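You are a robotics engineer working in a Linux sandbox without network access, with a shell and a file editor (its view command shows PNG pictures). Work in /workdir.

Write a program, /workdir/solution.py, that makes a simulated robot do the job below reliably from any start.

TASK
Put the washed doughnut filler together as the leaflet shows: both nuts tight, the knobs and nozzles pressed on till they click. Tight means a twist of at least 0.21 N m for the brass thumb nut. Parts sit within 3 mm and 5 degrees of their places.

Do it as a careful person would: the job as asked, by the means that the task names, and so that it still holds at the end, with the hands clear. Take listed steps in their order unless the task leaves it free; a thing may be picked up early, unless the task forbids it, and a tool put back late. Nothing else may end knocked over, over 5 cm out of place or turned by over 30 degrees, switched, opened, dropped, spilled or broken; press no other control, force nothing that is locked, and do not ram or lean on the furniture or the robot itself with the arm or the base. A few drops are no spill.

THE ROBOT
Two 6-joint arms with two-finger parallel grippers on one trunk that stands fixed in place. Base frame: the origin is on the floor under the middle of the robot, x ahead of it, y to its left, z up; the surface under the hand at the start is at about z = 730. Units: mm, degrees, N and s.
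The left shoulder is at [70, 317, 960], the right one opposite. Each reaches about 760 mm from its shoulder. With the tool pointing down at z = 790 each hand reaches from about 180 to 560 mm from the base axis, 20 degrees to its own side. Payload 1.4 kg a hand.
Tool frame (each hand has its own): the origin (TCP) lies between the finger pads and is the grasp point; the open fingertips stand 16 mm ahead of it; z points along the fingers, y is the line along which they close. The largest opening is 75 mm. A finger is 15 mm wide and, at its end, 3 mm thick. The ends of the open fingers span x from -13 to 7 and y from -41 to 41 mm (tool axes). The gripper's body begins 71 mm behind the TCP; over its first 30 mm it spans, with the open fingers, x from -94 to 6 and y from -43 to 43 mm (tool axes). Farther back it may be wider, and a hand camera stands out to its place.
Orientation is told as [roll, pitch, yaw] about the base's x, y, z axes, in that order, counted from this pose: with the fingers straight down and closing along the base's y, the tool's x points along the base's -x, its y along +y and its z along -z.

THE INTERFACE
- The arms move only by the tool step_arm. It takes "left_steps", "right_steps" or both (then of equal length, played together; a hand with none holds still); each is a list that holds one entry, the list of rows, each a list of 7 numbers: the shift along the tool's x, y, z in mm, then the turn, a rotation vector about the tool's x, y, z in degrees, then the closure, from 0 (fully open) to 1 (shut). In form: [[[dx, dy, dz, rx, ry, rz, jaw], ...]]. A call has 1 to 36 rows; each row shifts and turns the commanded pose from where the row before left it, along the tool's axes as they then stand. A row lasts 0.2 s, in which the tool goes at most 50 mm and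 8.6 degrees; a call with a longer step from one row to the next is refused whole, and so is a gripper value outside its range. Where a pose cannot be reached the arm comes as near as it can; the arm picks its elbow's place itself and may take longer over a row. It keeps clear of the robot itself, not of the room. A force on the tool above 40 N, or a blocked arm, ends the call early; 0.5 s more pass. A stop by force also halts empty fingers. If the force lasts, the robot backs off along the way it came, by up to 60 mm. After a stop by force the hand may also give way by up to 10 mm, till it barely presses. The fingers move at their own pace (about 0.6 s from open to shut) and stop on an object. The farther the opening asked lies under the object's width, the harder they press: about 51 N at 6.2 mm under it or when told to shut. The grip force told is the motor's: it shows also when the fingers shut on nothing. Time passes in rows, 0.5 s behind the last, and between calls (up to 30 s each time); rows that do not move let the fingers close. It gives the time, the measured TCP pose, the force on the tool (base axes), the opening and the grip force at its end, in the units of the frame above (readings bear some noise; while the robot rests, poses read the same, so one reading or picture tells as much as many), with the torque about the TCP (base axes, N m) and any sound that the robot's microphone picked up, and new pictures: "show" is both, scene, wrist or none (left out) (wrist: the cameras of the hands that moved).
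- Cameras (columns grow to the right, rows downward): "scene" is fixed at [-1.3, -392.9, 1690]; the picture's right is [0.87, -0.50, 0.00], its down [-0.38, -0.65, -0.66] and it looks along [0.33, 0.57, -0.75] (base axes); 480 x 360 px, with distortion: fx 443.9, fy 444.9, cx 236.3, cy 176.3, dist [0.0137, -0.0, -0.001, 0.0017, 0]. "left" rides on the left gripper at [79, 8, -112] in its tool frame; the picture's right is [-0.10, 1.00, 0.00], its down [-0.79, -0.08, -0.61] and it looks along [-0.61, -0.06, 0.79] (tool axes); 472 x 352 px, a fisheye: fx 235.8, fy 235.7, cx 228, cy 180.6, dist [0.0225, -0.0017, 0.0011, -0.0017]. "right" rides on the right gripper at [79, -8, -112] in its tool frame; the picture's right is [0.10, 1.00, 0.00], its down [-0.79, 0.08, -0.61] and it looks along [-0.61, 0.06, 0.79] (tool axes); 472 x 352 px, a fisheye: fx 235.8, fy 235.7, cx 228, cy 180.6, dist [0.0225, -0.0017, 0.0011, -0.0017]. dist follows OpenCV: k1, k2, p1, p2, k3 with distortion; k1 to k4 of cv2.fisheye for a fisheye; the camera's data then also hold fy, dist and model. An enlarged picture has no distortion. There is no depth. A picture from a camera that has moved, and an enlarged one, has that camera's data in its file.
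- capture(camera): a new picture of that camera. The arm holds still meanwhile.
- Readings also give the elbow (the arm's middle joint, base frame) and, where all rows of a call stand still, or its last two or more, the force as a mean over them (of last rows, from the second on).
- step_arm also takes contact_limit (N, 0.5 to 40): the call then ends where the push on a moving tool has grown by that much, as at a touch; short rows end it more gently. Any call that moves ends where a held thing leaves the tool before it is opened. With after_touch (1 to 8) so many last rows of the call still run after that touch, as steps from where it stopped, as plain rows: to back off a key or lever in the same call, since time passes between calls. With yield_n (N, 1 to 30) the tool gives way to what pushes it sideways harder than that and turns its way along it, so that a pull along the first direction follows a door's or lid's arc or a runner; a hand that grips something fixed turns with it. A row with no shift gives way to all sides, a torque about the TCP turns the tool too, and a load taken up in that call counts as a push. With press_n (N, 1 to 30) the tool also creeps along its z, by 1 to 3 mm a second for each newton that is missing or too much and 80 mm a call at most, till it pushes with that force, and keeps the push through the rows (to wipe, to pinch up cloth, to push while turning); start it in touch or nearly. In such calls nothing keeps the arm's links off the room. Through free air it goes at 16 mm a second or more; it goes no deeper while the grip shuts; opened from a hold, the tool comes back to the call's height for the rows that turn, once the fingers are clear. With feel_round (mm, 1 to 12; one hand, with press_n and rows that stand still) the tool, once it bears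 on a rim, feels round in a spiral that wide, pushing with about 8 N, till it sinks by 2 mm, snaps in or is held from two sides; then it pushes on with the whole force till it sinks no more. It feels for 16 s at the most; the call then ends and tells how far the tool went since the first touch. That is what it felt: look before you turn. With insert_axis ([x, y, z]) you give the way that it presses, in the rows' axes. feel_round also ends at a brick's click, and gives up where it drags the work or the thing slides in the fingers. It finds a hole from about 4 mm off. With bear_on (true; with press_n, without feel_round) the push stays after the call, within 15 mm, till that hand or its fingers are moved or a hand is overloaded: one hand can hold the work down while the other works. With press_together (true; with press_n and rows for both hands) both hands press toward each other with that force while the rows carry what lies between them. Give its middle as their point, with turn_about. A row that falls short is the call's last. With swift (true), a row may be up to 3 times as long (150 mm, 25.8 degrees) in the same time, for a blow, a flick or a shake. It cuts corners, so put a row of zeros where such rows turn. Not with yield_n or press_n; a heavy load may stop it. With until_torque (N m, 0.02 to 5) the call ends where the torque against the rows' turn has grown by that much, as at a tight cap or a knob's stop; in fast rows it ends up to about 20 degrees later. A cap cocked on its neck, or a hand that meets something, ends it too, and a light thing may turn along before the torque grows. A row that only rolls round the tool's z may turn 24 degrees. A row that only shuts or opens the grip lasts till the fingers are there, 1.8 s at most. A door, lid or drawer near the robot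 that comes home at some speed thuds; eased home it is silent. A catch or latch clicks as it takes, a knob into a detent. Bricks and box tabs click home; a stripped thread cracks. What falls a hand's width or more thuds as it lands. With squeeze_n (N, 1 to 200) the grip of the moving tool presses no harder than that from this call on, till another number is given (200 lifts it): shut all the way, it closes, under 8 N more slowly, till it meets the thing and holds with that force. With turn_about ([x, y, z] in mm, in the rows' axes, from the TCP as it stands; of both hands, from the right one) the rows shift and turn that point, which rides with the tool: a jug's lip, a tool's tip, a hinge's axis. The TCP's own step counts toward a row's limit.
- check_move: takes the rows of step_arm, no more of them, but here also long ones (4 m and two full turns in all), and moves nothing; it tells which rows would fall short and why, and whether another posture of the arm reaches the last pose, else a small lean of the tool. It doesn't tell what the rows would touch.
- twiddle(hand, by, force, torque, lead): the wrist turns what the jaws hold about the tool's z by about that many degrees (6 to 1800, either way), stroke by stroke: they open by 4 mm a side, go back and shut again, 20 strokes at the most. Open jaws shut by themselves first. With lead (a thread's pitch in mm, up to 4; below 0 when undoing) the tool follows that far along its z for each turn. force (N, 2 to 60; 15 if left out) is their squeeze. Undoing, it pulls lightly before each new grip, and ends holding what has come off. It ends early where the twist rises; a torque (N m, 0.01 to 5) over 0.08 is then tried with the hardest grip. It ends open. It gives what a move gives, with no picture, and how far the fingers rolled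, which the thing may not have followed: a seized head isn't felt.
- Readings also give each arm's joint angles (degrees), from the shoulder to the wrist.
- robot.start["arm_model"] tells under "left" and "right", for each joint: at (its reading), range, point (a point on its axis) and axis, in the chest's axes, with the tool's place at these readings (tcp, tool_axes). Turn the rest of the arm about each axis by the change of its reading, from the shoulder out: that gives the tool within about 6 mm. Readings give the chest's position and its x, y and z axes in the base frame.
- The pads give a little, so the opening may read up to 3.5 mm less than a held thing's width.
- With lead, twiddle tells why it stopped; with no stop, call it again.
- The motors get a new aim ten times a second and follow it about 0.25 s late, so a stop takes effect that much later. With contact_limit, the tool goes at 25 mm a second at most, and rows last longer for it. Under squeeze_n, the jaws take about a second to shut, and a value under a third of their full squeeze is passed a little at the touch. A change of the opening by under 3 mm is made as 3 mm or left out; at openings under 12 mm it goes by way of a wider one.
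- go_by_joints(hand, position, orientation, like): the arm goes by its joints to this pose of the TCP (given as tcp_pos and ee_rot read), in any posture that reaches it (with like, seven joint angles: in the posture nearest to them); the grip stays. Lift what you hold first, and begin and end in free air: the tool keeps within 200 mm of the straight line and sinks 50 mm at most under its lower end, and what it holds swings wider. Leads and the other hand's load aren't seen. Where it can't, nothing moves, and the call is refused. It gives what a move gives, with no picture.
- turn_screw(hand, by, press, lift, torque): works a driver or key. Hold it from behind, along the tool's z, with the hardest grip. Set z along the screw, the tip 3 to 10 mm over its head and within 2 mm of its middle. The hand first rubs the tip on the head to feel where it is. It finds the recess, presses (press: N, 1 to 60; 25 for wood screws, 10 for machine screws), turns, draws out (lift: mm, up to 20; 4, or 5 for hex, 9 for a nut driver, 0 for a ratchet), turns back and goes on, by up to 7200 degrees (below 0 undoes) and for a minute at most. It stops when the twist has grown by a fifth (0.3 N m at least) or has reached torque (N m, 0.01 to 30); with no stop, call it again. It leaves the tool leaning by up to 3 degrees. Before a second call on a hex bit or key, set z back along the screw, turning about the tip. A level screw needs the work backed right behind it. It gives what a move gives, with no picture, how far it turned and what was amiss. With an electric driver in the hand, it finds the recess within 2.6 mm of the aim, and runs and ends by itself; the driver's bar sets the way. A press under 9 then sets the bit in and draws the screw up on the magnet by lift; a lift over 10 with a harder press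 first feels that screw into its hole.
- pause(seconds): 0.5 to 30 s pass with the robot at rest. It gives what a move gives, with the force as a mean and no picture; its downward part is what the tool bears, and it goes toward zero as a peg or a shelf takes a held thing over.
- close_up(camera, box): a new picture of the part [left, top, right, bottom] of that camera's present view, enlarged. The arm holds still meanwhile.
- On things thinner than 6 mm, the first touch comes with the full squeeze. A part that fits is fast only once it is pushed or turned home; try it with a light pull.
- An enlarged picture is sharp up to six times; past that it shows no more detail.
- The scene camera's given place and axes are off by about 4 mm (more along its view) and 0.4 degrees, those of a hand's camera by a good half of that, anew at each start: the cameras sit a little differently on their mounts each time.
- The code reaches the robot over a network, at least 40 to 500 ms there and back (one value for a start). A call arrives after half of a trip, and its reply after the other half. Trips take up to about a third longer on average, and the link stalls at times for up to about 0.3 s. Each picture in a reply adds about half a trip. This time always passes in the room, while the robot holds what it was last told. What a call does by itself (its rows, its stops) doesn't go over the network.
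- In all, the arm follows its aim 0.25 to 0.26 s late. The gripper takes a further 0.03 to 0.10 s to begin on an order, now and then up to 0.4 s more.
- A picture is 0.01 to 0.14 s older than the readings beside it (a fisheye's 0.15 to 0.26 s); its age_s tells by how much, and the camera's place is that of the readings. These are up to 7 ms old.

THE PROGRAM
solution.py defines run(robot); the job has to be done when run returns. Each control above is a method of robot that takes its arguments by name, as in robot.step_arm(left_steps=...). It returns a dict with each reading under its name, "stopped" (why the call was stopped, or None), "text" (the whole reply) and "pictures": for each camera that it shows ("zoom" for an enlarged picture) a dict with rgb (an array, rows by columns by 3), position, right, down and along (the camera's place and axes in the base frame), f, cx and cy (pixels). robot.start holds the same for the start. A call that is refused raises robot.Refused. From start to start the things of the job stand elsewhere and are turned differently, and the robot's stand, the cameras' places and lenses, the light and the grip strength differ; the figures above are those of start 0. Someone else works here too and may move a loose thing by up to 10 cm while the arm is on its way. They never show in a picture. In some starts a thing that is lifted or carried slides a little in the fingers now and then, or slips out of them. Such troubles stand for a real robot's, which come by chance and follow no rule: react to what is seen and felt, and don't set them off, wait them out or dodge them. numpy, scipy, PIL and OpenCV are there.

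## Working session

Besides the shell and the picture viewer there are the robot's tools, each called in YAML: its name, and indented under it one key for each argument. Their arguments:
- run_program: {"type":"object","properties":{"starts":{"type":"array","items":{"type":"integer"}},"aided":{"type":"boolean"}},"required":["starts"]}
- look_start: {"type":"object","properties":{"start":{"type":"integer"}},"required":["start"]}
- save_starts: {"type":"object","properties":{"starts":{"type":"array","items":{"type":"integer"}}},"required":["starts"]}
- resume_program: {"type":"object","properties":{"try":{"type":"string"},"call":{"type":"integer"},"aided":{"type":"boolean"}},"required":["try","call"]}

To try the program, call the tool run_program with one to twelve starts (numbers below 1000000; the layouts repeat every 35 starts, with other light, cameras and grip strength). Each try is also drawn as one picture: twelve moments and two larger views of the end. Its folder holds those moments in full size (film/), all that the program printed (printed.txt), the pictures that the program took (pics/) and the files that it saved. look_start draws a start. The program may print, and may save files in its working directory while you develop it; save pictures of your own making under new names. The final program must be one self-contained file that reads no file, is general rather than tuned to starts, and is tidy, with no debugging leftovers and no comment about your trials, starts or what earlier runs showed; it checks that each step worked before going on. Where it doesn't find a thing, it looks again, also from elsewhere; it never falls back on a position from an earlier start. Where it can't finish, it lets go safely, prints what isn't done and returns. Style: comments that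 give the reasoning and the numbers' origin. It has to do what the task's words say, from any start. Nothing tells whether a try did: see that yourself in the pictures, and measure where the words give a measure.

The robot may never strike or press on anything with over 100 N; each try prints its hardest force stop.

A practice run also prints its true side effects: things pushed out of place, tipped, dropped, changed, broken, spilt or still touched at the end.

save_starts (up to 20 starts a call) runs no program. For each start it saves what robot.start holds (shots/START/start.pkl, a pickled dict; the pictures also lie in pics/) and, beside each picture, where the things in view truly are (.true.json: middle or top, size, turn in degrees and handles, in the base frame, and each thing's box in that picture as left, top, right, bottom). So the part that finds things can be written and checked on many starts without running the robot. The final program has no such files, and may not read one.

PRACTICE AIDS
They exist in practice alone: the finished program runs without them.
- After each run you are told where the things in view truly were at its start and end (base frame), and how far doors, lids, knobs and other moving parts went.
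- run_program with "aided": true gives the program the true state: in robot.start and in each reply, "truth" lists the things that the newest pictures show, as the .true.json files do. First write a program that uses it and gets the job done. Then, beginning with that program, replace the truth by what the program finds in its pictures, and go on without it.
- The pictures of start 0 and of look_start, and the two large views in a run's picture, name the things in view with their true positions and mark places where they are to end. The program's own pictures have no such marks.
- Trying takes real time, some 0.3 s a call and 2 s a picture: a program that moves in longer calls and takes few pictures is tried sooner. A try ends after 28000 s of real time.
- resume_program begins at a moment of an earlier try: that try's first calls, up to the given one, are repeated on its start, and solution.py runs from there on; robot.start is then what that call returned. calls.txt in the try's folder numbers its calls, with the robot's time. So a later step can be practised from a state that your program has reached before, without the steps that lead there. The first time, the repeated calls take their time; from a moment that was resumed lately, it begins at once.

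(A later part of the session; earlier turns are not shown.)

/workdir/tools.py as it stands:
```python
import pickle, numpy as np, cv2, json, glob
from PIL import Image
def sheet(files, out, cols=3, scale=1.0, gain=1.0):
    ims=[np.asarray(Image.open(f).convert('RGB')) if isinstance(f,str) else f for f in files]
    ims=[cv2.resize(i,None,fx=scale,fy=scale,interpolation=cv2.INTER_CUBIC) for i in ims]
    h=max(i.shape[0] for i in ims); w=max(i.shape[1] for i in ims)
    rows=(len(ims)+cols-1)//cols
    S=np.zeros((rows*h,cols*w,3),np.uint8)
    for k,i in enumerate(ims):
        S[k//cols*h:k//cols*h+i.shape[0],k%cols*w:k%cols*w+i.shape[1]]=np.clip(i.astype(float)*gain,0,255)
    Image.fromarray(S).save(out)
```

```bash
cd /workdir; ls runs; cat runs/*_start7/printed.txt | cut -c1-1500
```

```text
002_start1
003_start0
005_start0
005_start14
005_start7
005_start9
/workdir/runs/005_start7 ['.link', 'solution.py', 'printed.txt', 'pics'] 2 3.13.15 (main, Aug  5 2026, 12:25:43) [GCC 15.3.0] True
4.12.0 1.16.1 2.3.5
dict_keys(['stopped', 'text', 'time_s', 'left_tcp_pos', 'left_ee_rot', 'left_contact_force', 'left_wrist_torque', 'left_grip_width', 'left_finger_force', 'left_joint angles', 'left_elbow', 'right_tcp_pos', 'right_ee_rot', 'right_contact_force', 'right_wrist_torque', 'right_grip_width', 'right_finger_force', 'right_joint angles', 'right_elbow', 'chest position', 'chest axes', 'truth', 'pictures', 'arm_model'])
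[{'name': 'red valve ball', 'centre': [360.0, 233.0, 739.0], 'size': [19.0, 19.0, 19.0], 'yaw': -17.0, 'tilt': 0, 'foot_top_z': [730.0, 749.0]}, {'name': 'steel barrel', 'centre': [347.0, 302.0, 760.0], 'size': [36.0, 36.0, 60.0], 'yaw': 48.0, 'tilt': 0, 'foot_top_z': [730.0, 790.0]}, {'name': 'white piston', 'centre': [563.0, 505.0, 796.0], 'size': [27.0, 27.0, 119.0], 'yaw': -104.0, 'tilt': 0, 'foot_top_z': [736.0, 855.0]}, {'name': 'red valve ball', 'centre': [320.0, 211.0, 739.0], 'size': [19.0, 19.0, 19.0], 'yaw': -47.0, 'tilt': 0, 'foot_top_z': [730.0, 749.0]}, {'name': 'steel barrel', 'centre': [665.0, 452.0, 748.0], 'size': [36.0, 36.0, 60.0], 'yaw': -105.0, 'tilt': 90, 'foot_top_z': [723.0, 773.0]}, {'name': 'white piston', 'centre': [550.0, 452.0, 796.0], 'size': [27.0, 27.0, 119.0], 'yaw': -104.0, 'tilt': 0, 'foot_top_z': [736.0, 855.0]}, {'name': 'red valve ball', 'centre': [249.0, 396.0, 739.0], 'size': [19.0, 19.0, 19.0], 'yaw': 85.0, 'tilt': 0, 'foot_top_z': [730.0, 749.0]}, {'name': 'steel barrel', 'centre': [610.0, 168.0, 760.0], 'size': [36.0, 36.0, 60.0], 'yaw': 7.0, 'tilt': 0, 'foot_top_z': [730.0, 790.0]}, {'name': 'white piston', 'centre': [537.0, 398.0, 796.0], 'size': [27.0, 27.0, 119.0], 'yaw': -104.0, 'tilt': 0, 'foot_top_z': [736.0, 855.0]}, {'name': 'grey clamp plate', 'centre': [419.0, -81.0, 760.0], 'size': [236.0, 50.0, 12.0], 'yaw': -1.0, 'tilt': 0, 'foot_top_z': [754.0, 766.0]}, {'name': 'red press bar', 'centre': [417.0, -149.0, 760.0], 'size
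['Refused', 'start']
[0 0 0 0 0 0] 1 -> 0.9 [274.4, 368.8, 1014.2] [-0.4, -0.2, -0.6] [0.5, 0.3, -0.1] [-15.1, -0.8, 0.0, 97.6, 83.2, 89.5, -15.7] None 0.40
time_s: 0.9
left_tcp_pos: [274.4, 368.8, 1014.2]
left_ee_rot: [-0.4, -0.2, -0.6]
left_contact_force: [0.5, 0.3, -0.1]
left_mean force: [0.08, -0.22, 0.08]
left_wrist_torque: [-0.01, -0.01, -0.03]
left_grip_width: 75.1
left_finger_force: 0.0
left_joint angles: [-15.1, -0.8, 0.0, 97.6, 83.2, 89.5, -15.7]
left_elbow: [76.1, 303.9, 1224.1]
right_tcp_pos: [400.0, -302.5, 888.5]
right_ee_rot: [-0.4, 0.0, 0.0]
right_contact_force: [0.4, -0.2, 0.8]
right_mean force: [0.01, -0.17, -0.14]
right_wrist_torque: [-0.01, 0.0, 0.02]
right_grip_width: 75.1
right_finger_force: 0.0
right_joint angles: [-0.2, 27.1, 0.0, 91.8, 61.0, 90.4, -0.2]
right_elbow: [200.0, -299.9, 1194.9]
left joints allow a turn about the tool's z of: [100.0, -140.0]
chest position: [0.0, -0.1, 960.1]
chest axes: [[1.0, 0.0, 0.0], [0.0, 1.0, 0.0], [0.0, 0.0, 1.0]]
dict_keys(['stopped', 'text', 'time_s', 'left_tcp_pos', 'left_ee_rot', 'left_contact_force', 'left_mean force', 'left_wrist_torque', 'left_grip_width', 'left_finger_force', 'left_joint angles', 'left_elbow', 'right_tcp_pos', 'right_ee_rot', 'right_contact_force', 'right_mean force', 'right_wrist_torque', 'right_grip_width', 'right_finger_force', 'right_joint angles', 'right_elbow', "left joints allow a turn about the tool's z of", 'chest position', 'chest axes', 'truth', 'pictures'])
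[0 0 0 0 0 0] 1 -> 1.9 [274.4, 368.8, 1014.2] [-0.4, -0.2, -0.6] [-0.2, -0.1, 0.5] [-15.1, -0.8, 0.0, 97.6, 83.2, 89.5, -15.7] None 0.41
[-76.3 -87.6  65.1   0.    0.    0. ] 10 -> 4.8 [347.6, 279.6, 950.1] [-0.6, 0.1, -0.6] [-1.2, 0.8, 0.2] [3.3, 13.6, 0.0, 96.2, 70.3, 89.4, 2.7] None 0.97
[0 0 0 0 0 0] 1 -> 5.8 [348.8, 279.8, 949.9] [-0.6, -0.1, -0.6] [0.3, 0.0, 0.4] [3.3, 13.5, 0.0, 96.2, 70.1, 89.4, 2.7] None 0.35
[0 0 0 0 0 0] 1 -> 6.8 [348.8, 279.8, 949.9] [-0.6, -0.1, -0.6] [-0.8, 0.3, -0.8] [3.3, 13.5, 0.0, 96.2, 70.1, 89.4, 2.7] None 0.57
[0 0 0 0 0 0] 1 -> 7.8 [348.8, 279.8, 949.9] [-0.6, -0.1, -0.6] [-0.4, 0.0, 1.0] [3.3, 13.5, 0.0, 96.2, 70.1, 89.4, 2.7] None 0.34
[1 0 0 0 0 0] 1 -> 8.8 [348.7, 279.8, 950.0] [-0.6, -0.1, -0.6] [-1.3, -0.1, -1.1] [3.3, 13.5, 0.0, 96.2, 70.2, 89.4, 2.7] None 0.35
[1 0 0 0 0 0] 1 -> 9.8 [348.7, 279.8, 950.0] [-0.6, -0.1, -0.6] [0.5, 0.0, 0.0] [3.3, 13.5, 0.0, 96.2, 70.1, 89.4, 2.7] None 0.35
[1 0 0 0 0 0] 1 -> 10.9 [347.6, 279.9, 949.5] [-0.6, 0.1, -0.6] [0.3, 0.8, 0.8] [3.3, 13.5, 0.0, 96.4, 70.1, 89.4, 2.7] None 0.35
[1 0 0 0 0 0] 1 -> 11.9 [346.0, 279.8, 949.2] [-0.6, 0.2, -0.6] [2.2, 0.0, 0.7] [3.3, 13.2, 0.0, 96.9, 70.1, 89.4, 2.7] None 0.57
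[1 0 0 0 0 0] 1 -> 12.9 [345.1, 279.8, 948.8] [-0.6, 0.2, -0.6] [1.2, -0.3, -0.4] [3.3, 13.1, 0.0, 97.1, 70.0, 89.4, 2.7] None 0.33
[1 0 0 0 0 0] 1 -> 13.9 [344.0, 280.1, 949.0] [-0.6, 0.2, -0.6] [1.6, 0.1, -0.3] [3.3, 12.9, 0.0, 97.3, 70.0, 89.4, 2.7] None 0.35
[-1  0  0  0  0  0] 1 -> 14.9 [344.0, 280.1, 949.0] [-0.6, 0.2, -0.6] [1.3, 0.3, -0.2] [3.3, 12.9, 0.0, 97.3, 70.0, 89.4, 2.7] None 0.36
[-1  0  0  0  0  0] 1 -> 16.0 [344.0, 280.0, 949.0] [-0.6, 0.2, -0.6] [0.6, 0.1, 0.4] [3.3, 12.9, 0.0, 97.3, 70.0, 89.4, 2.7] None 0.42
[-1  0  0  0  0  0] 1 -> 17.1 [344.2, 280.0, 949.1] [-0.6, 0.2, -0.6] [-0.6, -0.7, 0.1] [3.3, 12.9, 0.0, 97.3, 70.0, 89.4, 2.7] None 0.59
[-1  0  0  0  0  0] 1 -> 18.1 [346.0, 279.8, 950.3] [-0.6, -0.1, -0.6] [-0.5, 0.9, 0.2] [3.3, 12.9, 0.0, 96.9, 70.0, 89.4, 2.7] None 0.36
[-1  0  0  0  0  0] 1 -> 19.1 [348.3, 279.7, 950.7] [-0.6, -0.3, -0.6] [-1.7, 1.0, -0.6] [3.3, 13.3, 0.0, 96.3, 70.1, 89.4, 2.7] None 0.36
[-1  0  0  0  0  0] 1 -> 20.1 [348.4, 279.6, 950.8] [-0.6, -0.3, -0.6] [-1.1, 0.0, -0.4] [3.3, 13.3, 0.0, 96.3, 70.0, 89.4, 2.7] None 0.36
[-1  0  0  0  0  0] 1 -> 21.1 [349.9, 279.5, 950.8] [-0.6, -0.3, -0.6] [-1.1, -0.6, -0.8] [3.3, 13.6, 0.0, 95.9, 70.1, 89.4, 2.7] None 0.39
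[-1  0  0  0  0  0] 1 -> 22.2 [350.1, 279.4, 950.1] [-0.6, -0.3, -0.6] [-1.1, 0.5, 0.3] [3.3, 13.7, 0.0, 95.9, 70.1, 89.4, 2.7] None 0.55
[1 0 0 0 0 0] 1 -> 23.2 [350.0, 279.4, 950.2] [-0.6, -0.3, -0.6] [-0.5, 0.8, 0.1] [3.3, 13.7, 0.0, 95.9, 70.1, 89.4, 2.7] None 0.37
[1 0 0 0 0 0] 1 -> 24.2 [350.1, 279.4, 950.2] [-0.6, -0.3, -0.6] [0.9, -0.4, 0.2] [3.3, 13.7, 0.0, 95.9, 70.1, 89.4, 2.7] None 0.33
[0 1 0 0 0 0] 1 -> 25.2 [350.0, 279.9, 950.2] [-0.6, -0.3, -0.5] [0.7, -0.3, 0.9] [3.2, 13.7, 0.0, 95.9, 70.1, 89.4, 2.7] None 0.34
[0 1 0 0 0 0] 1 -> 26.3 [349.7, 281.0, 950.2] [-0.6, -0.2, -0.4] [-2.8, 0.1, -1.8] [3.0, 13.7, 0.0, 95.9, 70.2, 89.4, 2.6] None 0.38
[0 1 0 0 0 0] 1 -> 27.4 [349.9, 281.1, 950.3] [-0.6, -0.3, -0.5] [0.3, 0.5, 0.1] [3.0, 13.7, 0.0, 95.9, 70.1, 89.4, 2.5] None 0.75
[0 1 0 0 0 0] 1 -> 28.4 [350.3, 282.2, 950.2] [-0.6, -0.3, -0.5] [0.8, -0.6, 0.3] [2.8, 13.7, 0.0, 96.0, 70.1, 89.4, 2.4] None 0.36
[0 1 0 0 0 0] 1 -> 29.4 [350.1, 283.4, 950.1] [-0.6, -0.3, -0.5] [1.4, -0.5, 1.1] [2.6, 13.7, 0.0, 96.0, 70.1, 89.4, 2.1] None 0.36
[0 1 0 0 0 0] 1 -> 30.4 [350.3, 284.9, 950.3] [-0.6, -0.3, -0.5] [0.6, -0.4, 0.0] [2.4, 13.7, 0.0, 96.0, 70.1, 89.4, 1.9] None 0.39
[ 0 -1  0  0  0  0] 1 -> 31.4 [349.9, 283.3, 950.2] [-0.6, -0.2, -0.7] [-1.9, -0.1, -0.6] [2.7, 13.7, 0.0, 96.0, 70.1, 89.4, 2.0] None 0.34
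[ 0 -1  0  0  0  0] 1 -> 32.5 [349.5, 283.9, 949.5] [-0.6, -0.1, -0.6] [-0.3, -0.5, 0.7] [2.6, 13.7, 0.0, 96.2, 70.0, 89.4, 1.9] None 0.57
[ 0 -1  0  0  0  0] 1 -> 33.5 [349.4, 282.8, 949.5] [-0.6, -0.1, -0.6] [0.6, 0.9, 0.3] [2.7, 13.7, 0.0, 96.2, 70.0, 89.4, 2.1] None 0.36
[ 0 -1  0  0  0  0] 1 -> 34.5 [349.3, 282.0, 949.4] [-0.6, -0.1, -0.6] [-0.1, 0.0, 0.2] [2.9, 13.7, 0.0, 96.2, 70.0, 89.4, 2.3] None 0.36
[ 0 -1  0  0  0  0] 1 -> 35.6 [349.3, 281.6, 949.4] [-0.6, -0.1, -0.6] [0.4, -0.3, 0.3] [2.9, 13.7, 0.0, 96.2, 70.0, 89.4, 2.3] None 0.34
[ 0 -1  0  0  0  0] 1 -> 36.6 [349.3, 279.6, 949.7] [-0.6, -0.1, -0.6] [0.4, 0.2, -0.8] [3.3, 13.7, 0.0, 96.1, 70.0, 89.4, 2.7] None 0.36
[ 0 -1  0  0  0  0] 1 -> 37.6 [349.3, 279.7, 949.7] [-0.6, -0.1, -0.6] [0.3, 0.5, 0.1] [3.3, 13.7, 0.0, 96.1, 70.0, 89.4, 2.7] None 0.54
[ 0 -1  0  0  0  0] 1 -> 38.6 [349.1, 278.6, 949.6] [-0.6, -0.1, -0.6] [-1.0, 0.1, -0.9] [3.4, 13.7, 0.0, 96.1, 70.1, 89.4, 2.9] None 0.34
[0 1 0 0 0 0] 1 -> 39.6 [349.5, 279.3, 949.4] [-0.6, -0.2, -0.5] [1.7, 1.6, 0.9] [3.3, 13.7, 0.0, 96.2, 70.0, 89.4, 2.8] None 0.48
[0 1 0 0 0 0] 1 -> 40.6 [349.3, 279.4, 949.5] [-0.6, -0.1, -0.5] [0.0, -0.9, 0.2] [3.3, 13.7, 0.0, 96.1, 70.0, 89.4, 2.8] None 0.33
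[0 0 1 0 0 0] 1 -> 41.6 [349.3, 279.4, 949.5] [-0.6, -0.1, -0.5] [0.1, 0.4, 0.0] [3.3, 13.7, 0.0, 96.1, 70.0, 89.4, 2.9] None 0.34
[0 0 1 0 0 0] 1 -> 42.6 [349.5, 279.7, 948.9] [-0.6, -0.2, -0.4] [0.6, 0.4, 1.6] [3.2, 13.7, 0.0, 96.2, 69.9, 89.4, 2.8] None 0.69
[0 0 1 0 0 0] 1 -> 43.7 [349.1, 279.5, 947.6] [-0.6, -0.2, -0.4] [0.9, 0.2, 0.7] [3.3, 13.7, 0.0, 96.6, 69.5, 89.4, 2.8] None 0.36
[0 0 1 0 0 0] 1 -> 44.7 [349.0, 278.8, 946.6] [-0.6, -0.1, -0.5] [1.2, 1.0, 0.1] [3.4, 13.7, 0.0, 96.8, 69.3, 89.4, 2.9] None 0.45
[0 0 1 0 0 0] 1 -> 45.7 [348.9, 279.0, 946.6] [-0.6, -0.1, -0.5] [0.4, -0.5, -1.5] [3.3, 13.7, 0.0, 96.8, 69.3, 89.4, 2.9] None 0.34
[0 0 1 0 0 0] 1 -> 46.7 [348.8, 279.0, 945.3] [-0.6, -0.1, -0.5] [1.6, 0.2, 1.1] [3.4, 13.7, 0.0, 97.1, 69.1, 89.4, 2.9] None 0.36
[ 0  0 -1  0  0  0] 1 -> 47.8 [348.6, 278.8, 945.5] [-0.6, -0.1, -0.5] [0.4, -0.2, -0.1] [3.4, 13.7, 0.0, 97.1, 69.1, 89.4, 2.9] None 0.62
[ 0  0 -1  0  0  0] 1 -> 48.8 [348.7, 279.4, 945.4] [-0.6, -0.1, -0.5] [-0.5, -0.1, -0.5] [3.3, 13.7, 0.0, 97.1, 69.1, 89.4, 2.9] None 0.54
[ 0  0 -1  0  0  0] 1 -> 49.8 [348.8, 279.5, 945.7] [-0.6, -0.1, -0.4] [-1.2, -0.5, -0.8] [3.3, 13.7, 0.0, 97.0, 69.2, 89.4, 2.9] None 0.38
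[ 0  0 -1  0  0  0] 1 -> 50.8 [348.6, 279.0, 946.3] [-0.6, -0.1, -0.5] [0.5, -0.2, -0.6] [3.4, 13.7, 0.0, 96.9, 69.3, 89.4, 2.9] None 0.38
[ 0  0 -1  0  0  0] 1 -> 51.8 [348.3, 279.8, 947.2] [-0.6, 0.0, -0.4] [-2.7, -0.3, -2.4] [3.2, 13.7, 0.0, 96.7, 69.6, 89.4, 2.8] None 0.37
[ 0  0 -1  0  0  0] 1 -> 52.8 [349.2, 278.9, 948.1] [-0.6, -0.2, -0.5] [-1.4, 0.1, -0.9] [3.4, 13.7, 0.0, 96.4, 69.7, 89.4, 2.9] None 0.60
[ 0  0 -1  0  0  0] 1 -> 53.8 [349.3, 280.2, 950.2] [-0.6, -0.1, -0.3] [-1.3, -0.2, -2.2] [3.2, 13.7, 0.0, 96.0, 70.2, 89.4, 2.8] None 0.45
[ 0  0 -1  0  0  0] 1 -> 54.8 [348.6, 280.0, 950.3] [-0.6, 0.1, -0.3] [-2.9, -0.7, -1.1] [3.2, 13.7, 0.0, 96.0, 70.4, 89.4, 2.8] None 0.46
[0 0 1 0 0 0] 1 -> 55.9 [349.1, 279.1, 950.1] [-0.6, -0.1, -0.5] [0.3, 0.0, 0.4] [3.4, 13.7, 0.0, 96.0, 70.2, 89.4, 2.9] None 0.44
[0 0 1 0 0 0] 1 -> 56.9 [349.2, 279.0, 950.0] [-0.6, -0.1, -0.5] [0.2, 0.2, -0.3] [3.4, 13.7, 0.0, 96.0, 70.2, 89.4, 2.9] None 0.45
[0 0 0 0 0 0] 1 -> 57.9 [349.2, 279.0, 950.0] [-0.6, -0.1, -0.5] [0.9, -0.3, 0.3] [3.4, 13.7, 0.0, 96.0, 70.2, 89.4, 2.9] None 1.42
time_s: 57.9
left_tcp_pos: [349.2, 279.0, 950.0]
left_ee_rot: [-0.6, -0.1, -0.5]
left_contact_force: [0.9, -0.3, 0.3]
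left_mean force: [0.25, -0.39, -0.06]
left_wrist_torque: [-0.02, 0.03, -0.02]
left_grip_width: 75.1
left_finger_force: 0.1
left_joint angles: [3.4, 13.7, 0.0, 96.0, 70.2, 89.4, 2.9]
left_elbow: [142.1, 295.1, 1216.9]
right_tcp_pos: [400.0, -302.4, 888.5]
right_ee_rot: [-0.4, 0.0, 0.0]
right_contact_force: [-0.1, -0.1, -1.0]
right_mean force: [0.18, -0.09, 0.14]
right_wrist_torque: [0.03, -0.01, 0.01]
right_grip_width: 75.1
right_finger_force: 0.1
right_joint angles: [-0.2, 27.1, 0.0, 91.8, 61.0, 90.4, -0.2]
right_elbow: [200.0, -299.9, 1194.9]
left joints allow a turn about the tool's z of: [120.0, -120.0]
chest position: [0.0, -0.1, 960.1]
chest axes: [[1.0, 0.0, 0.0], [0.0, 1.0, 0.0], [0.0, 0.0, 1.0]]
0.7220230102539062 taken dict_keys(['stopped', 'text', 'taken', 'truth', 'pictures'])
0.8821675777435303 1.82 times; it has an f, cx and cy of its own dict_keys(['stopped', 'text', '1.82 times; it has an f, cx and cy of its own', 'truth', 'pictures'])
{'position': array([ 269.3,  288.4, 1062.4]), 'right': array([ 0.1081,  0.9941, -0.0094]), 'down': array([ 0.7853, -0.0795,  0.614 ]), 'along': array([ 0.6097, -0.0737, -0.7893]), 'f': 428.5, 'cx': 235.8, 'cy': 322.5, 'age_s': 0.227}
0.7049093246459961
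{'position': array([ 269.3,  288.4, 1062.4]), 'right': array([ 0.1081,  0.9941, -0.0094]), 'down': array([ 0.7853, -0.0795,  0.614 ]), 'along': array([ 0.6096, -0.0737, -0.7893]), 'f': 110.1, 'cx': 235.8, 'cy': 235.8, 'age_s': 0.246}
0.603074312210083
{'position': array([ 269.3,  288.4, 1062.4]), 'right': array([ 0.1081,  0.9941, -0.0093]), 'down': array([ 0.7853, -0.0795,  0.6139]), 'along': array([ 0.6096, -0.0737, -0.7893]), 'f': 281.4, 'cx': 603.3, 'cy': 603.3, 'age_s': 0.241}
{'stopped': None, 'text': 'left hand would fall short: row 1 (row 1: joint 4 at its end (1 is at the shoulder); short by 269.0 mm and 0.0 degrees; no clear posture reaches the last pose from here)', 'left hand would fall short': 'row 1 (row 1: joint 4 at its end (1 is at the shoulder); short by 269.0 mm and 0.0 degrees; no clear posture reaches the last pose from here)', 'truth': [{'name': 'red valve ball', 'centre': [360.0, 233.0, 739.0], 'size': [19.0, 19.0, 19.0], 'yaw': -17.0, 'tilt': 0, 'foot_top_z': [730.0, 749.0]}, {'name': 'steel barrel', 'centre': [347.0, 302.0, 760.0], 'size': [36.0, 36.0, 60.0], 'yaw': 48.0, 'tilt': 0, 'foot_top_z': [730.0, 790.0]}, {'name': 'white piston', 'centre': [563.0, 505.0, 796.0], 'size': [27.0, 27.0, 119.0], 'yaw': -104.0, 'tilt': 0, 'foot_top_z': [736.0, 855.0]}, {'name': 'red valve ball', 'centre': [320.0, 211.0, 739.0], 'size': [19.0, 19.0, 19.0], 'yaw': -47.0, 'tilt': 0, 'foot_top_z': [730.0, 749.0]}, {'name': 'steel barrel', 'centre': [665.0, 452.0, 748.0], 'size': [36.0, 36.0, 60.0], 'yaw': -105.0, 'tilt': 90, 'foot_top_z': [723.0, 773.0]}, {'name': 'white piston', 'centre': [550.0, 452.0, 796.0], 'size': [27.0, 27.0, 119.0], 'yaw': -104.0, 'tilt': 0, 'foot_top_z': [736.0, 855.0]}, {'name': 'red valve ball', 'centre': [249.0, 396.0, 739.0], 'size': [19.0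, 19.0, 19.0], 'yaw': 85.0, 'tilt': 0, 'foot_top_z': [730.0, 749.0]}, {'name': 'steel barrel', 'centre': [610.0, 168.0, 760.0], 'size': [36.0, 36.0, 60.0], 'yaw': 7.0, 'tilt': 0, 'fo
matmul 0.03709053993225098
```

```bash
cd /workdir; ls runs/005_start7/pics; python3 -c "
from tools import *
fs=[]
for s in (7,9):
    a=sorted(glob.glob(f'runs/005_start{s}/pics/*.png'))
    fs+=[f for f in a if '000_' not in f and ('left' in f or 'zoom' in f)][1:4]
print(fs,[Image.open(f).size for f in fs])
sheet(fs,'tmp/s.png',cols=3,gain=1.2,scale=1.4)
"
```

```text
000_left.json
000_left.png
000_right.json
000_right.png
000_scene.json
000_scene.png
066_left.json
066_left.png
066_scene.json
066_scene.png
067_left.json
067_left.png
068_zoom.json
068_zoom.png
069_zoom.json
069_zoom.png
070_zoom.json
070_zoom.png
['runs/005_start7/pics/067_left.png', 'runs/005_start7/pics/068_zoom.png', 'runs/005_start7/pics/069_zoom.png', 'runs/005_start9/pics/064_left.png', 'runs/005_start9/pics/065_zoom.png', 'runs/005_start9/pics/066_zoom.png'] [(472, 352), (472, 472), (472, 472), (472, 352), (472, 472), (472, 472)]
```

View /workdir/tmp/s.png

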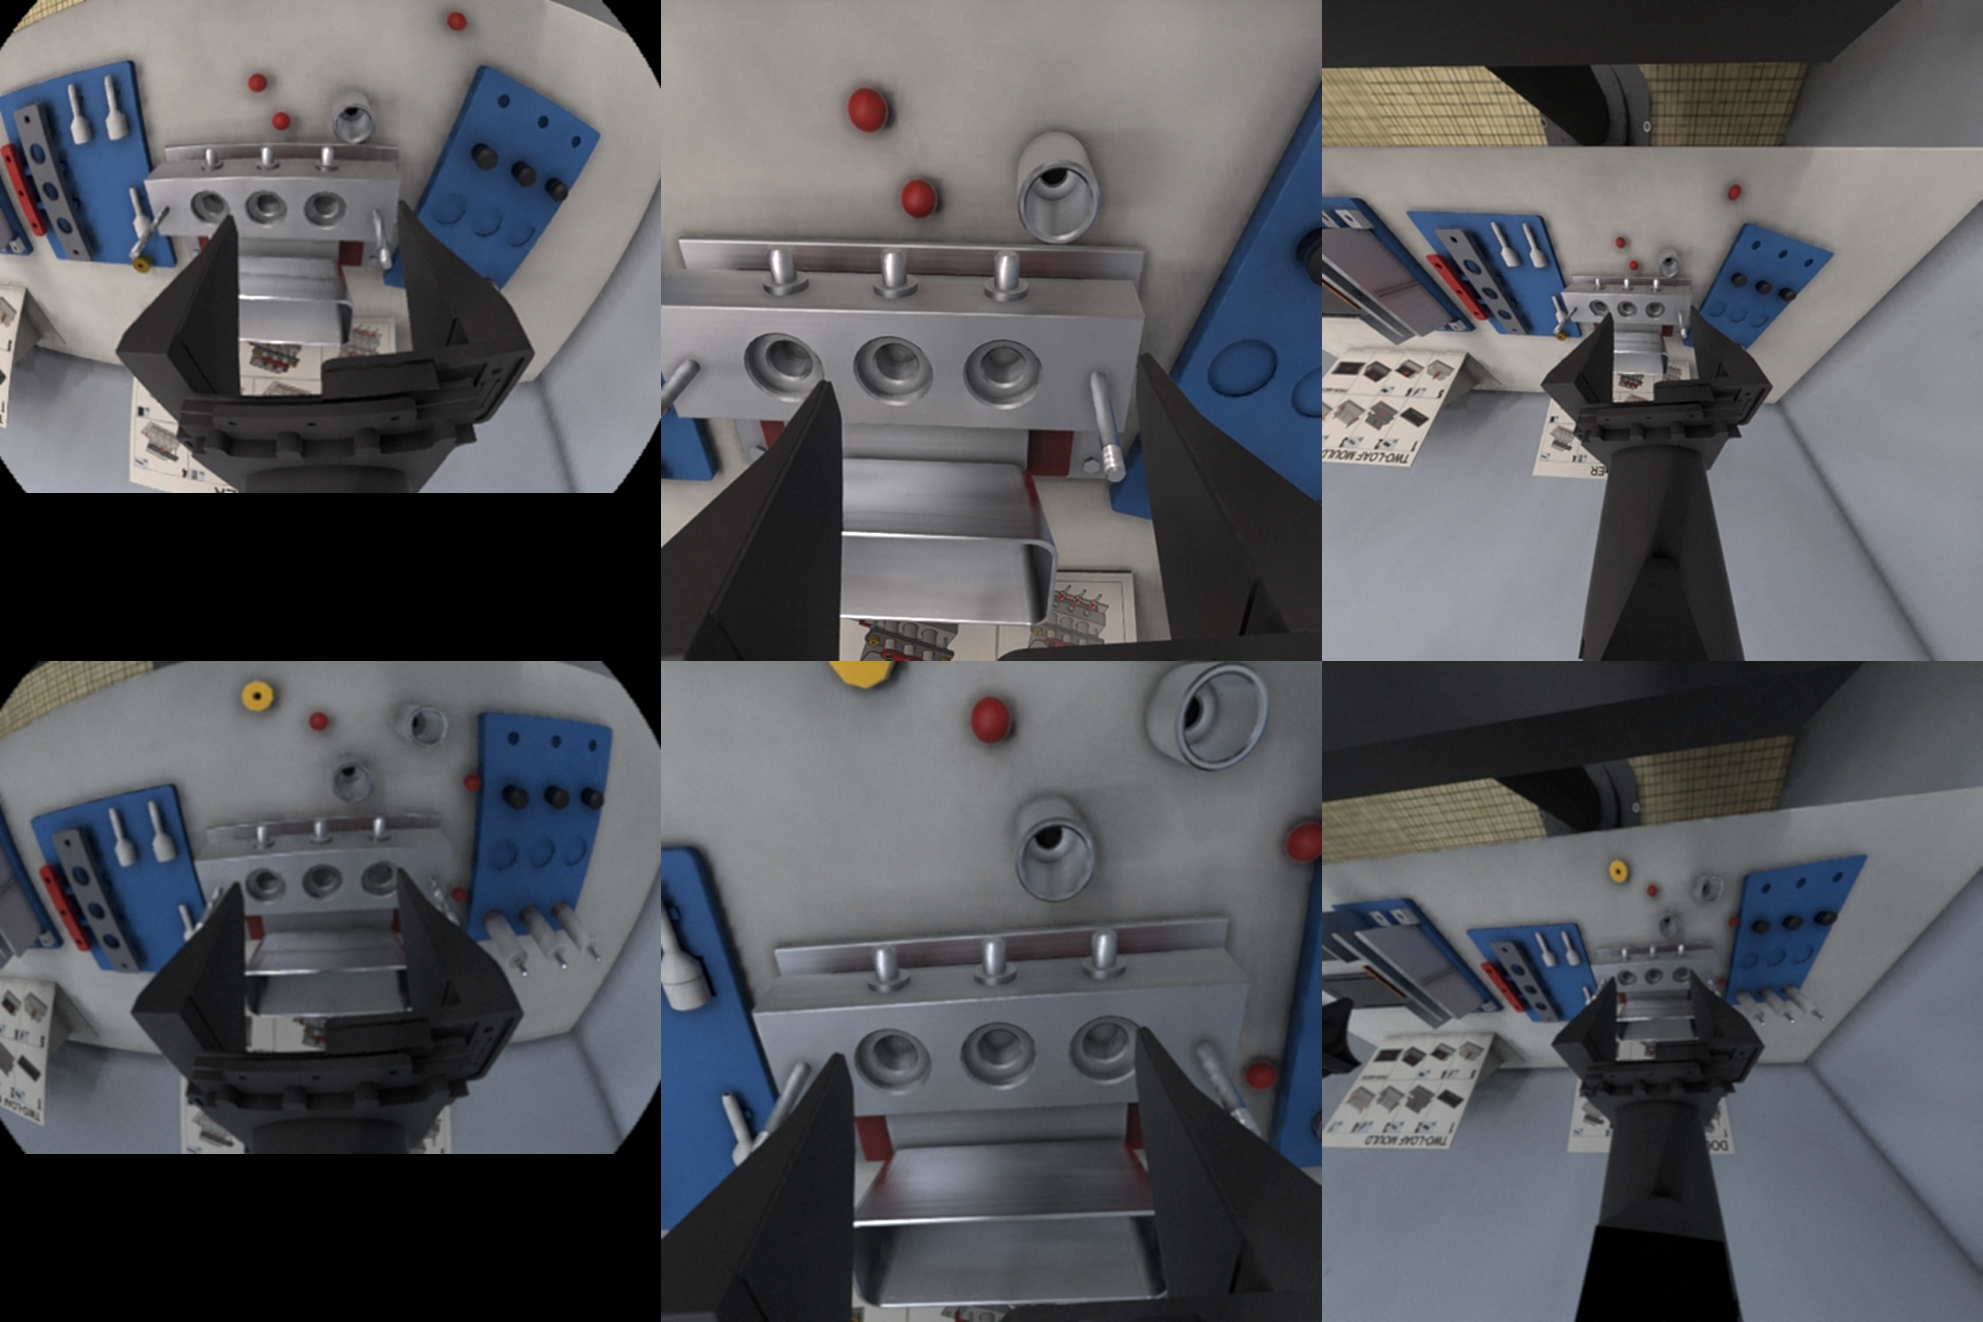

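```bash
cd /workdir; cat > tmp/k.py <<'E'
import pickle, numpy as np
from scipy.spatial.transform import Rotation as Rot
np.set_printoptions(precision=2,suppress=True,linewidth=200)
for s in [0,1,5,18,35,44]:
  d=pickle.load(open(f'shots/{s}/start.pkl','rb'))
  for h in ['left','right']:
    m=d['arm_model'][h]
    at=np.array(m['at']); P=np.array(m['point']); A=np.array(m['axis'])
    q0=np.array([0,0,0,90,90,90,0.])
    T=np.eye(4); pts=[];ax=[]
    for i in [0,1,3,4,5,6]:
        pts.append(T[:3,:3]@P[i]+T[:3,3]); ax.append(T[:3,:3]@A[i])
        R=Rot.from_rotvec(A[i]/np.linalg.norm(A[i])*np.radians(q0[i]-at[i])).as_matrix()
        M=np.eye(4); M[:3,:3]=R; M[:3,3]=P[i]-R@P[i]; T=T@M
    print(s,h,np.array(pts).ravel(), T[:3,:3]@m['tcp']+T[:3,3])
    if s==0: print(np.array(ax), T[:3,:3]@np.array(m['tool_axes']).T, m['range'])
E
python3 tmp/k.py
```

```text
0 left [ 60.   300.   -40.9   80.   299.99   0.    79.98 299.99 264.05 325.   300.02 324.04 364.48 300.03 250.04 325.02 300.06 214.73] [281.01 300.05  83.69]
[[ 0.  0. -1.]
 [-0.  1.  0.]
 [-0.  1.  0.]
 [-0.  1.  0.]
 [ 1.  0. -0.]
 [ 0. -0.  1.]] [[-1. -0. -0.]
 [-0.  1.  0.]
 [ 0.  0. -1.]] [[-148.0, 173.0], [-88.0, 118.0], [0.0, 0.0], [2.0, 175.0], [-88.0, 88.0], [2.0, 178.0], [-118.0, 118.0]]
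0 right [  60.   -300.    -40.9    80.   -299.97    0.     80.01 -299.97  264.04  324.98 -299.98  323.97  364.55 -300.01  250.05  325.03 -300.02  214.67] [ 281.03 -299.96   83.71]
[[ 0.  0.  1.]
 [-0.  1.  0.]
 [-0.  1.  0.]
 [-0.  1. -0.]
 [-1. -0. -0.]
 [ 0. -0. -1.]] [[-1. -0.  0.]
 [-0.  1. -0.]
 [-0. -0. -1.]] [[-148.0, 173.0], [-88.0, 118.0], [0.0, 0.0], [2.0, 175.0], [-88.0, 88.0], [2.0, 178.0], [-118.0, 118.0]]
1 left [ 60.   300.   -40.9   80.04 299.98  -0.    80.05 299.93 264.04 325.03 300.   324.02 364.5  300.08 249.98 325.01 299.97 214.72] [281.02 299.97  83.67]
1 right [  60.   -300.    -40.9    80.   -299.93    0.     79.99 -299.98  263.96  325.06 -299.99  323.98  364.51 -299.95  249.95  324.99 -299.96  214.68] [ 281.   -299.95   83.71]
5 left [ 60.   300.   -40.9   79.95 299.98   0.    80.02 299.96 263.97 325.04 299.95 323.98 364.52 300.03 250.06 324.96 299.97 214.78] [280.96 300.01  83.7 ]
5 right [  60.   -300.    -40.9    80.   -299.93    0.     80.04 -299.92  264.    325.06 -300.02  323.98  364.53 -299.99  250.05  325.02 -300.02  214.68] [ 281.04 -300.05   83.73]
18 left [ 60.   300.   -40.9   80.03 300.01   0.    80.02 300.   264.01 325.01 299.95 324.04 364.44 300.05 249.97 324.99 299.99 214.74] [280.97 299.95  83.7 ]
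18 right [  60.   -300.    -40.9    80.   -299.94    0.     79.99 -299.99  264.    325.08 -299.97  323.98  364.49 -299.96  249.99  325.01 -299.99  214.68] [ 280.99 -299.95   83.69]
35 left [ 60.   300.   -40.9   80.01 299.93   0.    79.98 299.94 264.04 325.02 299.93 324.03 364.46 299.98 250.04 324.96 299.98 214.73] [281.04 299.97  83.73]
35 right [  60.   -300.    -40.9    80.   -299.93    0.     80.04 -300.    263.96  325.05 -299.95  323.93  364.51 -300.01  249.95  325.04 -300.06  214.63] [ 280.99 -300.     83.71]
44 left [ 60.   300.   -40.9   80.05 299.97   0.    79.95 299.94 264.03 325.   299.98 323.99 364.52 300.01 250.03 325.04 300.01 214.69] [281.01 299.95  83.73]
44 right [  60.   -300.    -40.9    80.   -299.93    0.     80.04 -299.99  263.96  325.   -300.01  324.02  364.45 -299.96  249.93  324.97 -299.97  214.72] [ 281.   -299.98   83.7 ]
```

```bash
cd /workdir; df -h . | tail -1; mkdir -p dev; cat > dev/base.py <<'E'
import numpy as np, pickle, cv2, time
from scipy.spatial.transform import Rotation as Rot
R0=np.diag([-1.,1,-1])
def rx(a): return Rot.from_euler('x',a,degrees=True).as_matrix()
def ry(a): return Rot.from_euler('y',a,degrees=True).as_matrix()
def rz(a): return Rot.from_euler('z',a,degrees=True).as_matrix()
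def T(R=np.eye(3),p=(0,0,0)):
    M=np.eye(4); M[:3,:3]=R; M[:3,3]=p; return M
def inv(M): return T(M[:3,:3].T,-M[:3,:3].T@M[:3,3])
def rpose(r,h='left'):
    return T(Rot.from_euler('xyz',r[h+'_ee_rot'],degrees=True).as_matrix()@R0,r[h+'_tcp_pos'])
LO=np.array([-148,-88,2,-88,2,-118.]); HI=np.array([173,118,175,88,178,118.])
def fk(q):
    M=T(rz(-q[0]),(60,300,960))@T(ry(q[1]),(20,0,0))@T(ry(q[2]-90),(0,0,264))@T(ry(q[3]-90),(245,0,60))@T(rx(q[4]-90),(0,0,-74))@T(rz(q[5]))@T(R0,(-44,0,-166.3))
    return M
def ik(M):
    W=M[:3,3]+M[:3,:3]@[-44,0,-166.3]-[60,300,960]
    az=np.degrees(np.arctan2(W[1],W[0]))
    a,b,c=Rot.from_matrix(rz(-az)@M[:3,:3]@R0).as_euler('YXZ',degrees=True)
    r=np.hypot(W[0],W[1])-20+74*np.sin(np.radians(a)); z=W[2]+74*np.cos(np.radians(a))
    L=np.hypot(245,60); d=np.hypot(r,z)
    cs=(d*d-264**2-L*L)/(2*264*L)
    if abs(cs)>1: return None
    e=np.arccos(cs)
    q2=np.degrees(np.arctan2(r,z)-np.arctan2(L*np.sin(e),264+L*np.cos(e)))
    q3=np.degrees(e+np.arctan2(60,245))
    return np.array([-az,q2,q3,a+180-q2-q3,b+90,c])
def ok(M,m=2):
    q=ik(M)
    return q is not None and (q>LO+m).all() and (q<HI-m).all() and q[2]>25
def tool(p,yaw=0,tilt=0,roll=0):
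    return T(rz(yaw)@ry(-tilt)@rx(roll)@R0,p)
def rows(A,B,jaw,step=40,turn=7,n=None):
    rv=Rot.from_matrix(A[:3,:3].T@B[:3,:3]).as_rotvec()
    d=B[:3,3]-A[:3,3]
    n=n or max(1,int(np.ceil(max(np.linalg.norm(d)/step,np.degrees(np.linalg.norm(rv))/turn))))
    out=[]
    for i in range(n):
        R=A[:3,:3]@Rot.from_rotvec(rv*i/n).as_matrix()
        out.append([*map(float,R.T@d/n),*map(float,np.degrees(rv)/n),float(jaw)])
    return out
class Log:
    def __init__(s,robot):
        s.r=robot; s.f=open('log.pkl','wb'); s.start=robot.start; s.Refused=robot.Refused; s.dump('start',{},robot.start)
    def dump(s,n,k,r):
        r=dict(r); r['pictures']={c:{**p,'rgb':cv2.imencode('.png',p['rgb'])[1]} for c,p in r.get('pictures',{}).items()}
        pickle.dump((n,k,r),s.f); s.f.flush()
    def __getattr__(s,n):
        def f(**k):
            r=getattr(s.r,n)(**k); s.dump(n,k,r); return r
        return f
def load(d):
    out=[]
    with open(d+'/log.pkl','rb') as f:
        while True:
            try: n,k,r=pickle.load(f)
            except Exception: break
            for p in r['pictures'].values(): p['rgb']=cv2.imdecode(p['rgb'],1)
            out.append((n,k,r))
    return out
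E
cat > tmp/k.py <<'E'
import sys; sys.path.insert(0,'dev')
from base import *
np.set_printoptions(precision=2,suppress=True,linewidth=200)
for s in range(3):
  d=pickle.load(open(f'shots/{s}/start.pkl','rb'))
  q=np.delete(d['left_joint angles'],2)
  print(fk(q)[:3,3],d['left_tcp_pos'],ik(rpose(d)),q)
for z in [740,790,830,870,910,950,1000,1050]:
  print(z,[(t,[ (min(v),max(v)) if v else None for v in [[r for r in range(50,800,5) if ok(tool((60+r,300,z),0,t))]]][0]) for t in (-20,-10,0,10,20,30,45,60,90)])
E
python3 tmp/k.py
```

```text
/dev/vda        252G  1.5G   80G   2% /
[ 155.68  542.86 1015.71] [155.7, 542.9, 1015.6] [-59.37   1.88  94.75  83.06  91.23 -59.28] [-59.4   1.9  94.7  83.1  91.2 -59.2]
[ 242.97  355.15 1013.8 ] [243.1, 355.0, 1013.6] [-13.3   -7.76 104.22  83.77  90.36 -13.6 ] [-13.3  -7.8 104.2  83.8  90.4 -13.7]
[ 235.02  357.3  1014.13] [235.1, 357.3, 1014.4] [-14.21 -10.33 105.99  83.39  90.47 -14.71] [-14.2 -10.4 106.1  83.3  90.5 -14.7]
740 [(-20, (50, 405)), (-10, (50, 445)), (0, (70, 485)), (10, (110, 530)), (20, (155, 570)), (30, (200, 615)), (45, (255, 670)), (60, (345, 715)), (90, (595, 740))]
790 [(-20, (50, 390)), (-10, (50, 440)), (0, (50, 480)), (10, (80, 525)), (20, (125, 565)), (30, (175, 610)), (45, (250, 670)), (60, (300, 715)), (90, (580, 755))]
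830 [(-20, (50, 375)), (-10, (50, 430)), (0, (50, 475)), (10, (50, 515)), (20, (50, 560)), (30, (80, 605)), (45, (220, 665)), (60, (300, 715)), (90, (555, 765))]
870 [(-20, (50, 350)), (-10, (50, 410)), (0, (50, 465)), (10, (50, 505)), (20, (50, 550)), (30, (60, 595)), (45, (135, 660)), (60, (275, 715)), (90, (520, 770))]
910 [(-20, (50, 310)), (-10, (50, 380)), (0, (50, 440)), (10, (50, 490)), (20, (50, 535)), (30, (50, 580)), (45, (115, 645)), (60, (180, 705)), (90, (460, 770))]
950 [(-20, (50, 240)), (-10, (50, 330)), (0, (50, 410)), (10, (50, 470)), (20, (50, 515)), (30, (50, 565)), (45, (90, 635)), (60, (160, 695)), (90, (350, 770))]
1000 [(-20, None), (-10, None), (0, (110, 335)), (10, (85, 425)), (20, (70, 490)), (30, (60, 535)), (45, (90, 610)), (60, (125, 680)), (90, (305, 765))]
1050 [(-20, None), (-10, None), (0, None), (10, (170, 340)), (20, (115, 445)), (30, (90, 500)), (45, (90, 580)), (60, (125, 655)), (90, (225, 755))]
```

```bash
cd /workdir; cat > solution.py <<'E'
import sys; sys.path.insert(0,'/workdir/dev')
from base import *
def run(robot):
    robot=Log(robot)
    cur=rpose(robot.start)
    rng=np.random.default_rng(int(robot.start['left_tcp_pos'][0]*10))
    pts=[(250,550),(330,600),(420,580),(500,520),(430,450),(330,450),(250,380),(350,330),(450,350),(520,300),(430,250),(330,250),(230,220),(300,130),(400,150),(480,130),(430,30),(320,20),(260,-60),(380,-80),(330,100),(380,220),(420,300),(380,380)]
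    n=0
    for x,y in pts:
        az=np.degrees(np.arctan2(y-300,x-60))
        for t in range(200):
            M=T(rz(az)@ry(-rng.uniform(-5,35))@rx(rng.uniform(-12,12))@rz(rng.uniform(-80,80))@R0,(x,y,rng.uniform(905,1000)))
            if not ok(M,5) or (M@[110,0,-112,1])[2]<930: continue
            rw=rows(cur,M,0)
            c=cur; good=len(rw)<=34
            for r in rw:
                c=c@T(Rot.from_rotvec(r[3:6],degrees=True).as_matrix(),r[:3]); good&=ok(c,0)
            if good: break
        else: continue
        r=robot.step_arm(left_steps=[rw+[[0]*7]*2],show='wrist'); cur=M
        if r['stopped']: print(r['stopped']); return
        robot.close_up(camera='left',box=[98,20,358,260])
        n+=1
        if n%8==1:
            p=r['left_tcp_pos']; c=robot.start['pictures']['scene']
            d=np.array(p)+[0,0,60]-c['position']; z=d@c['along']; u=d@c['right']/z*c['f']+c['cx']; v=d@c['down']/z*c['f']+c['cy']
            w=190*c['f']/z
            if w<u<480-w and .75*w<v<360-.75*w: robot.close_up(camera='scene',box=[int(u-w),int(v-.75*w),int(u+w),int(v+.75*w)])
    print(n)
E
```

```text
(no output)
```

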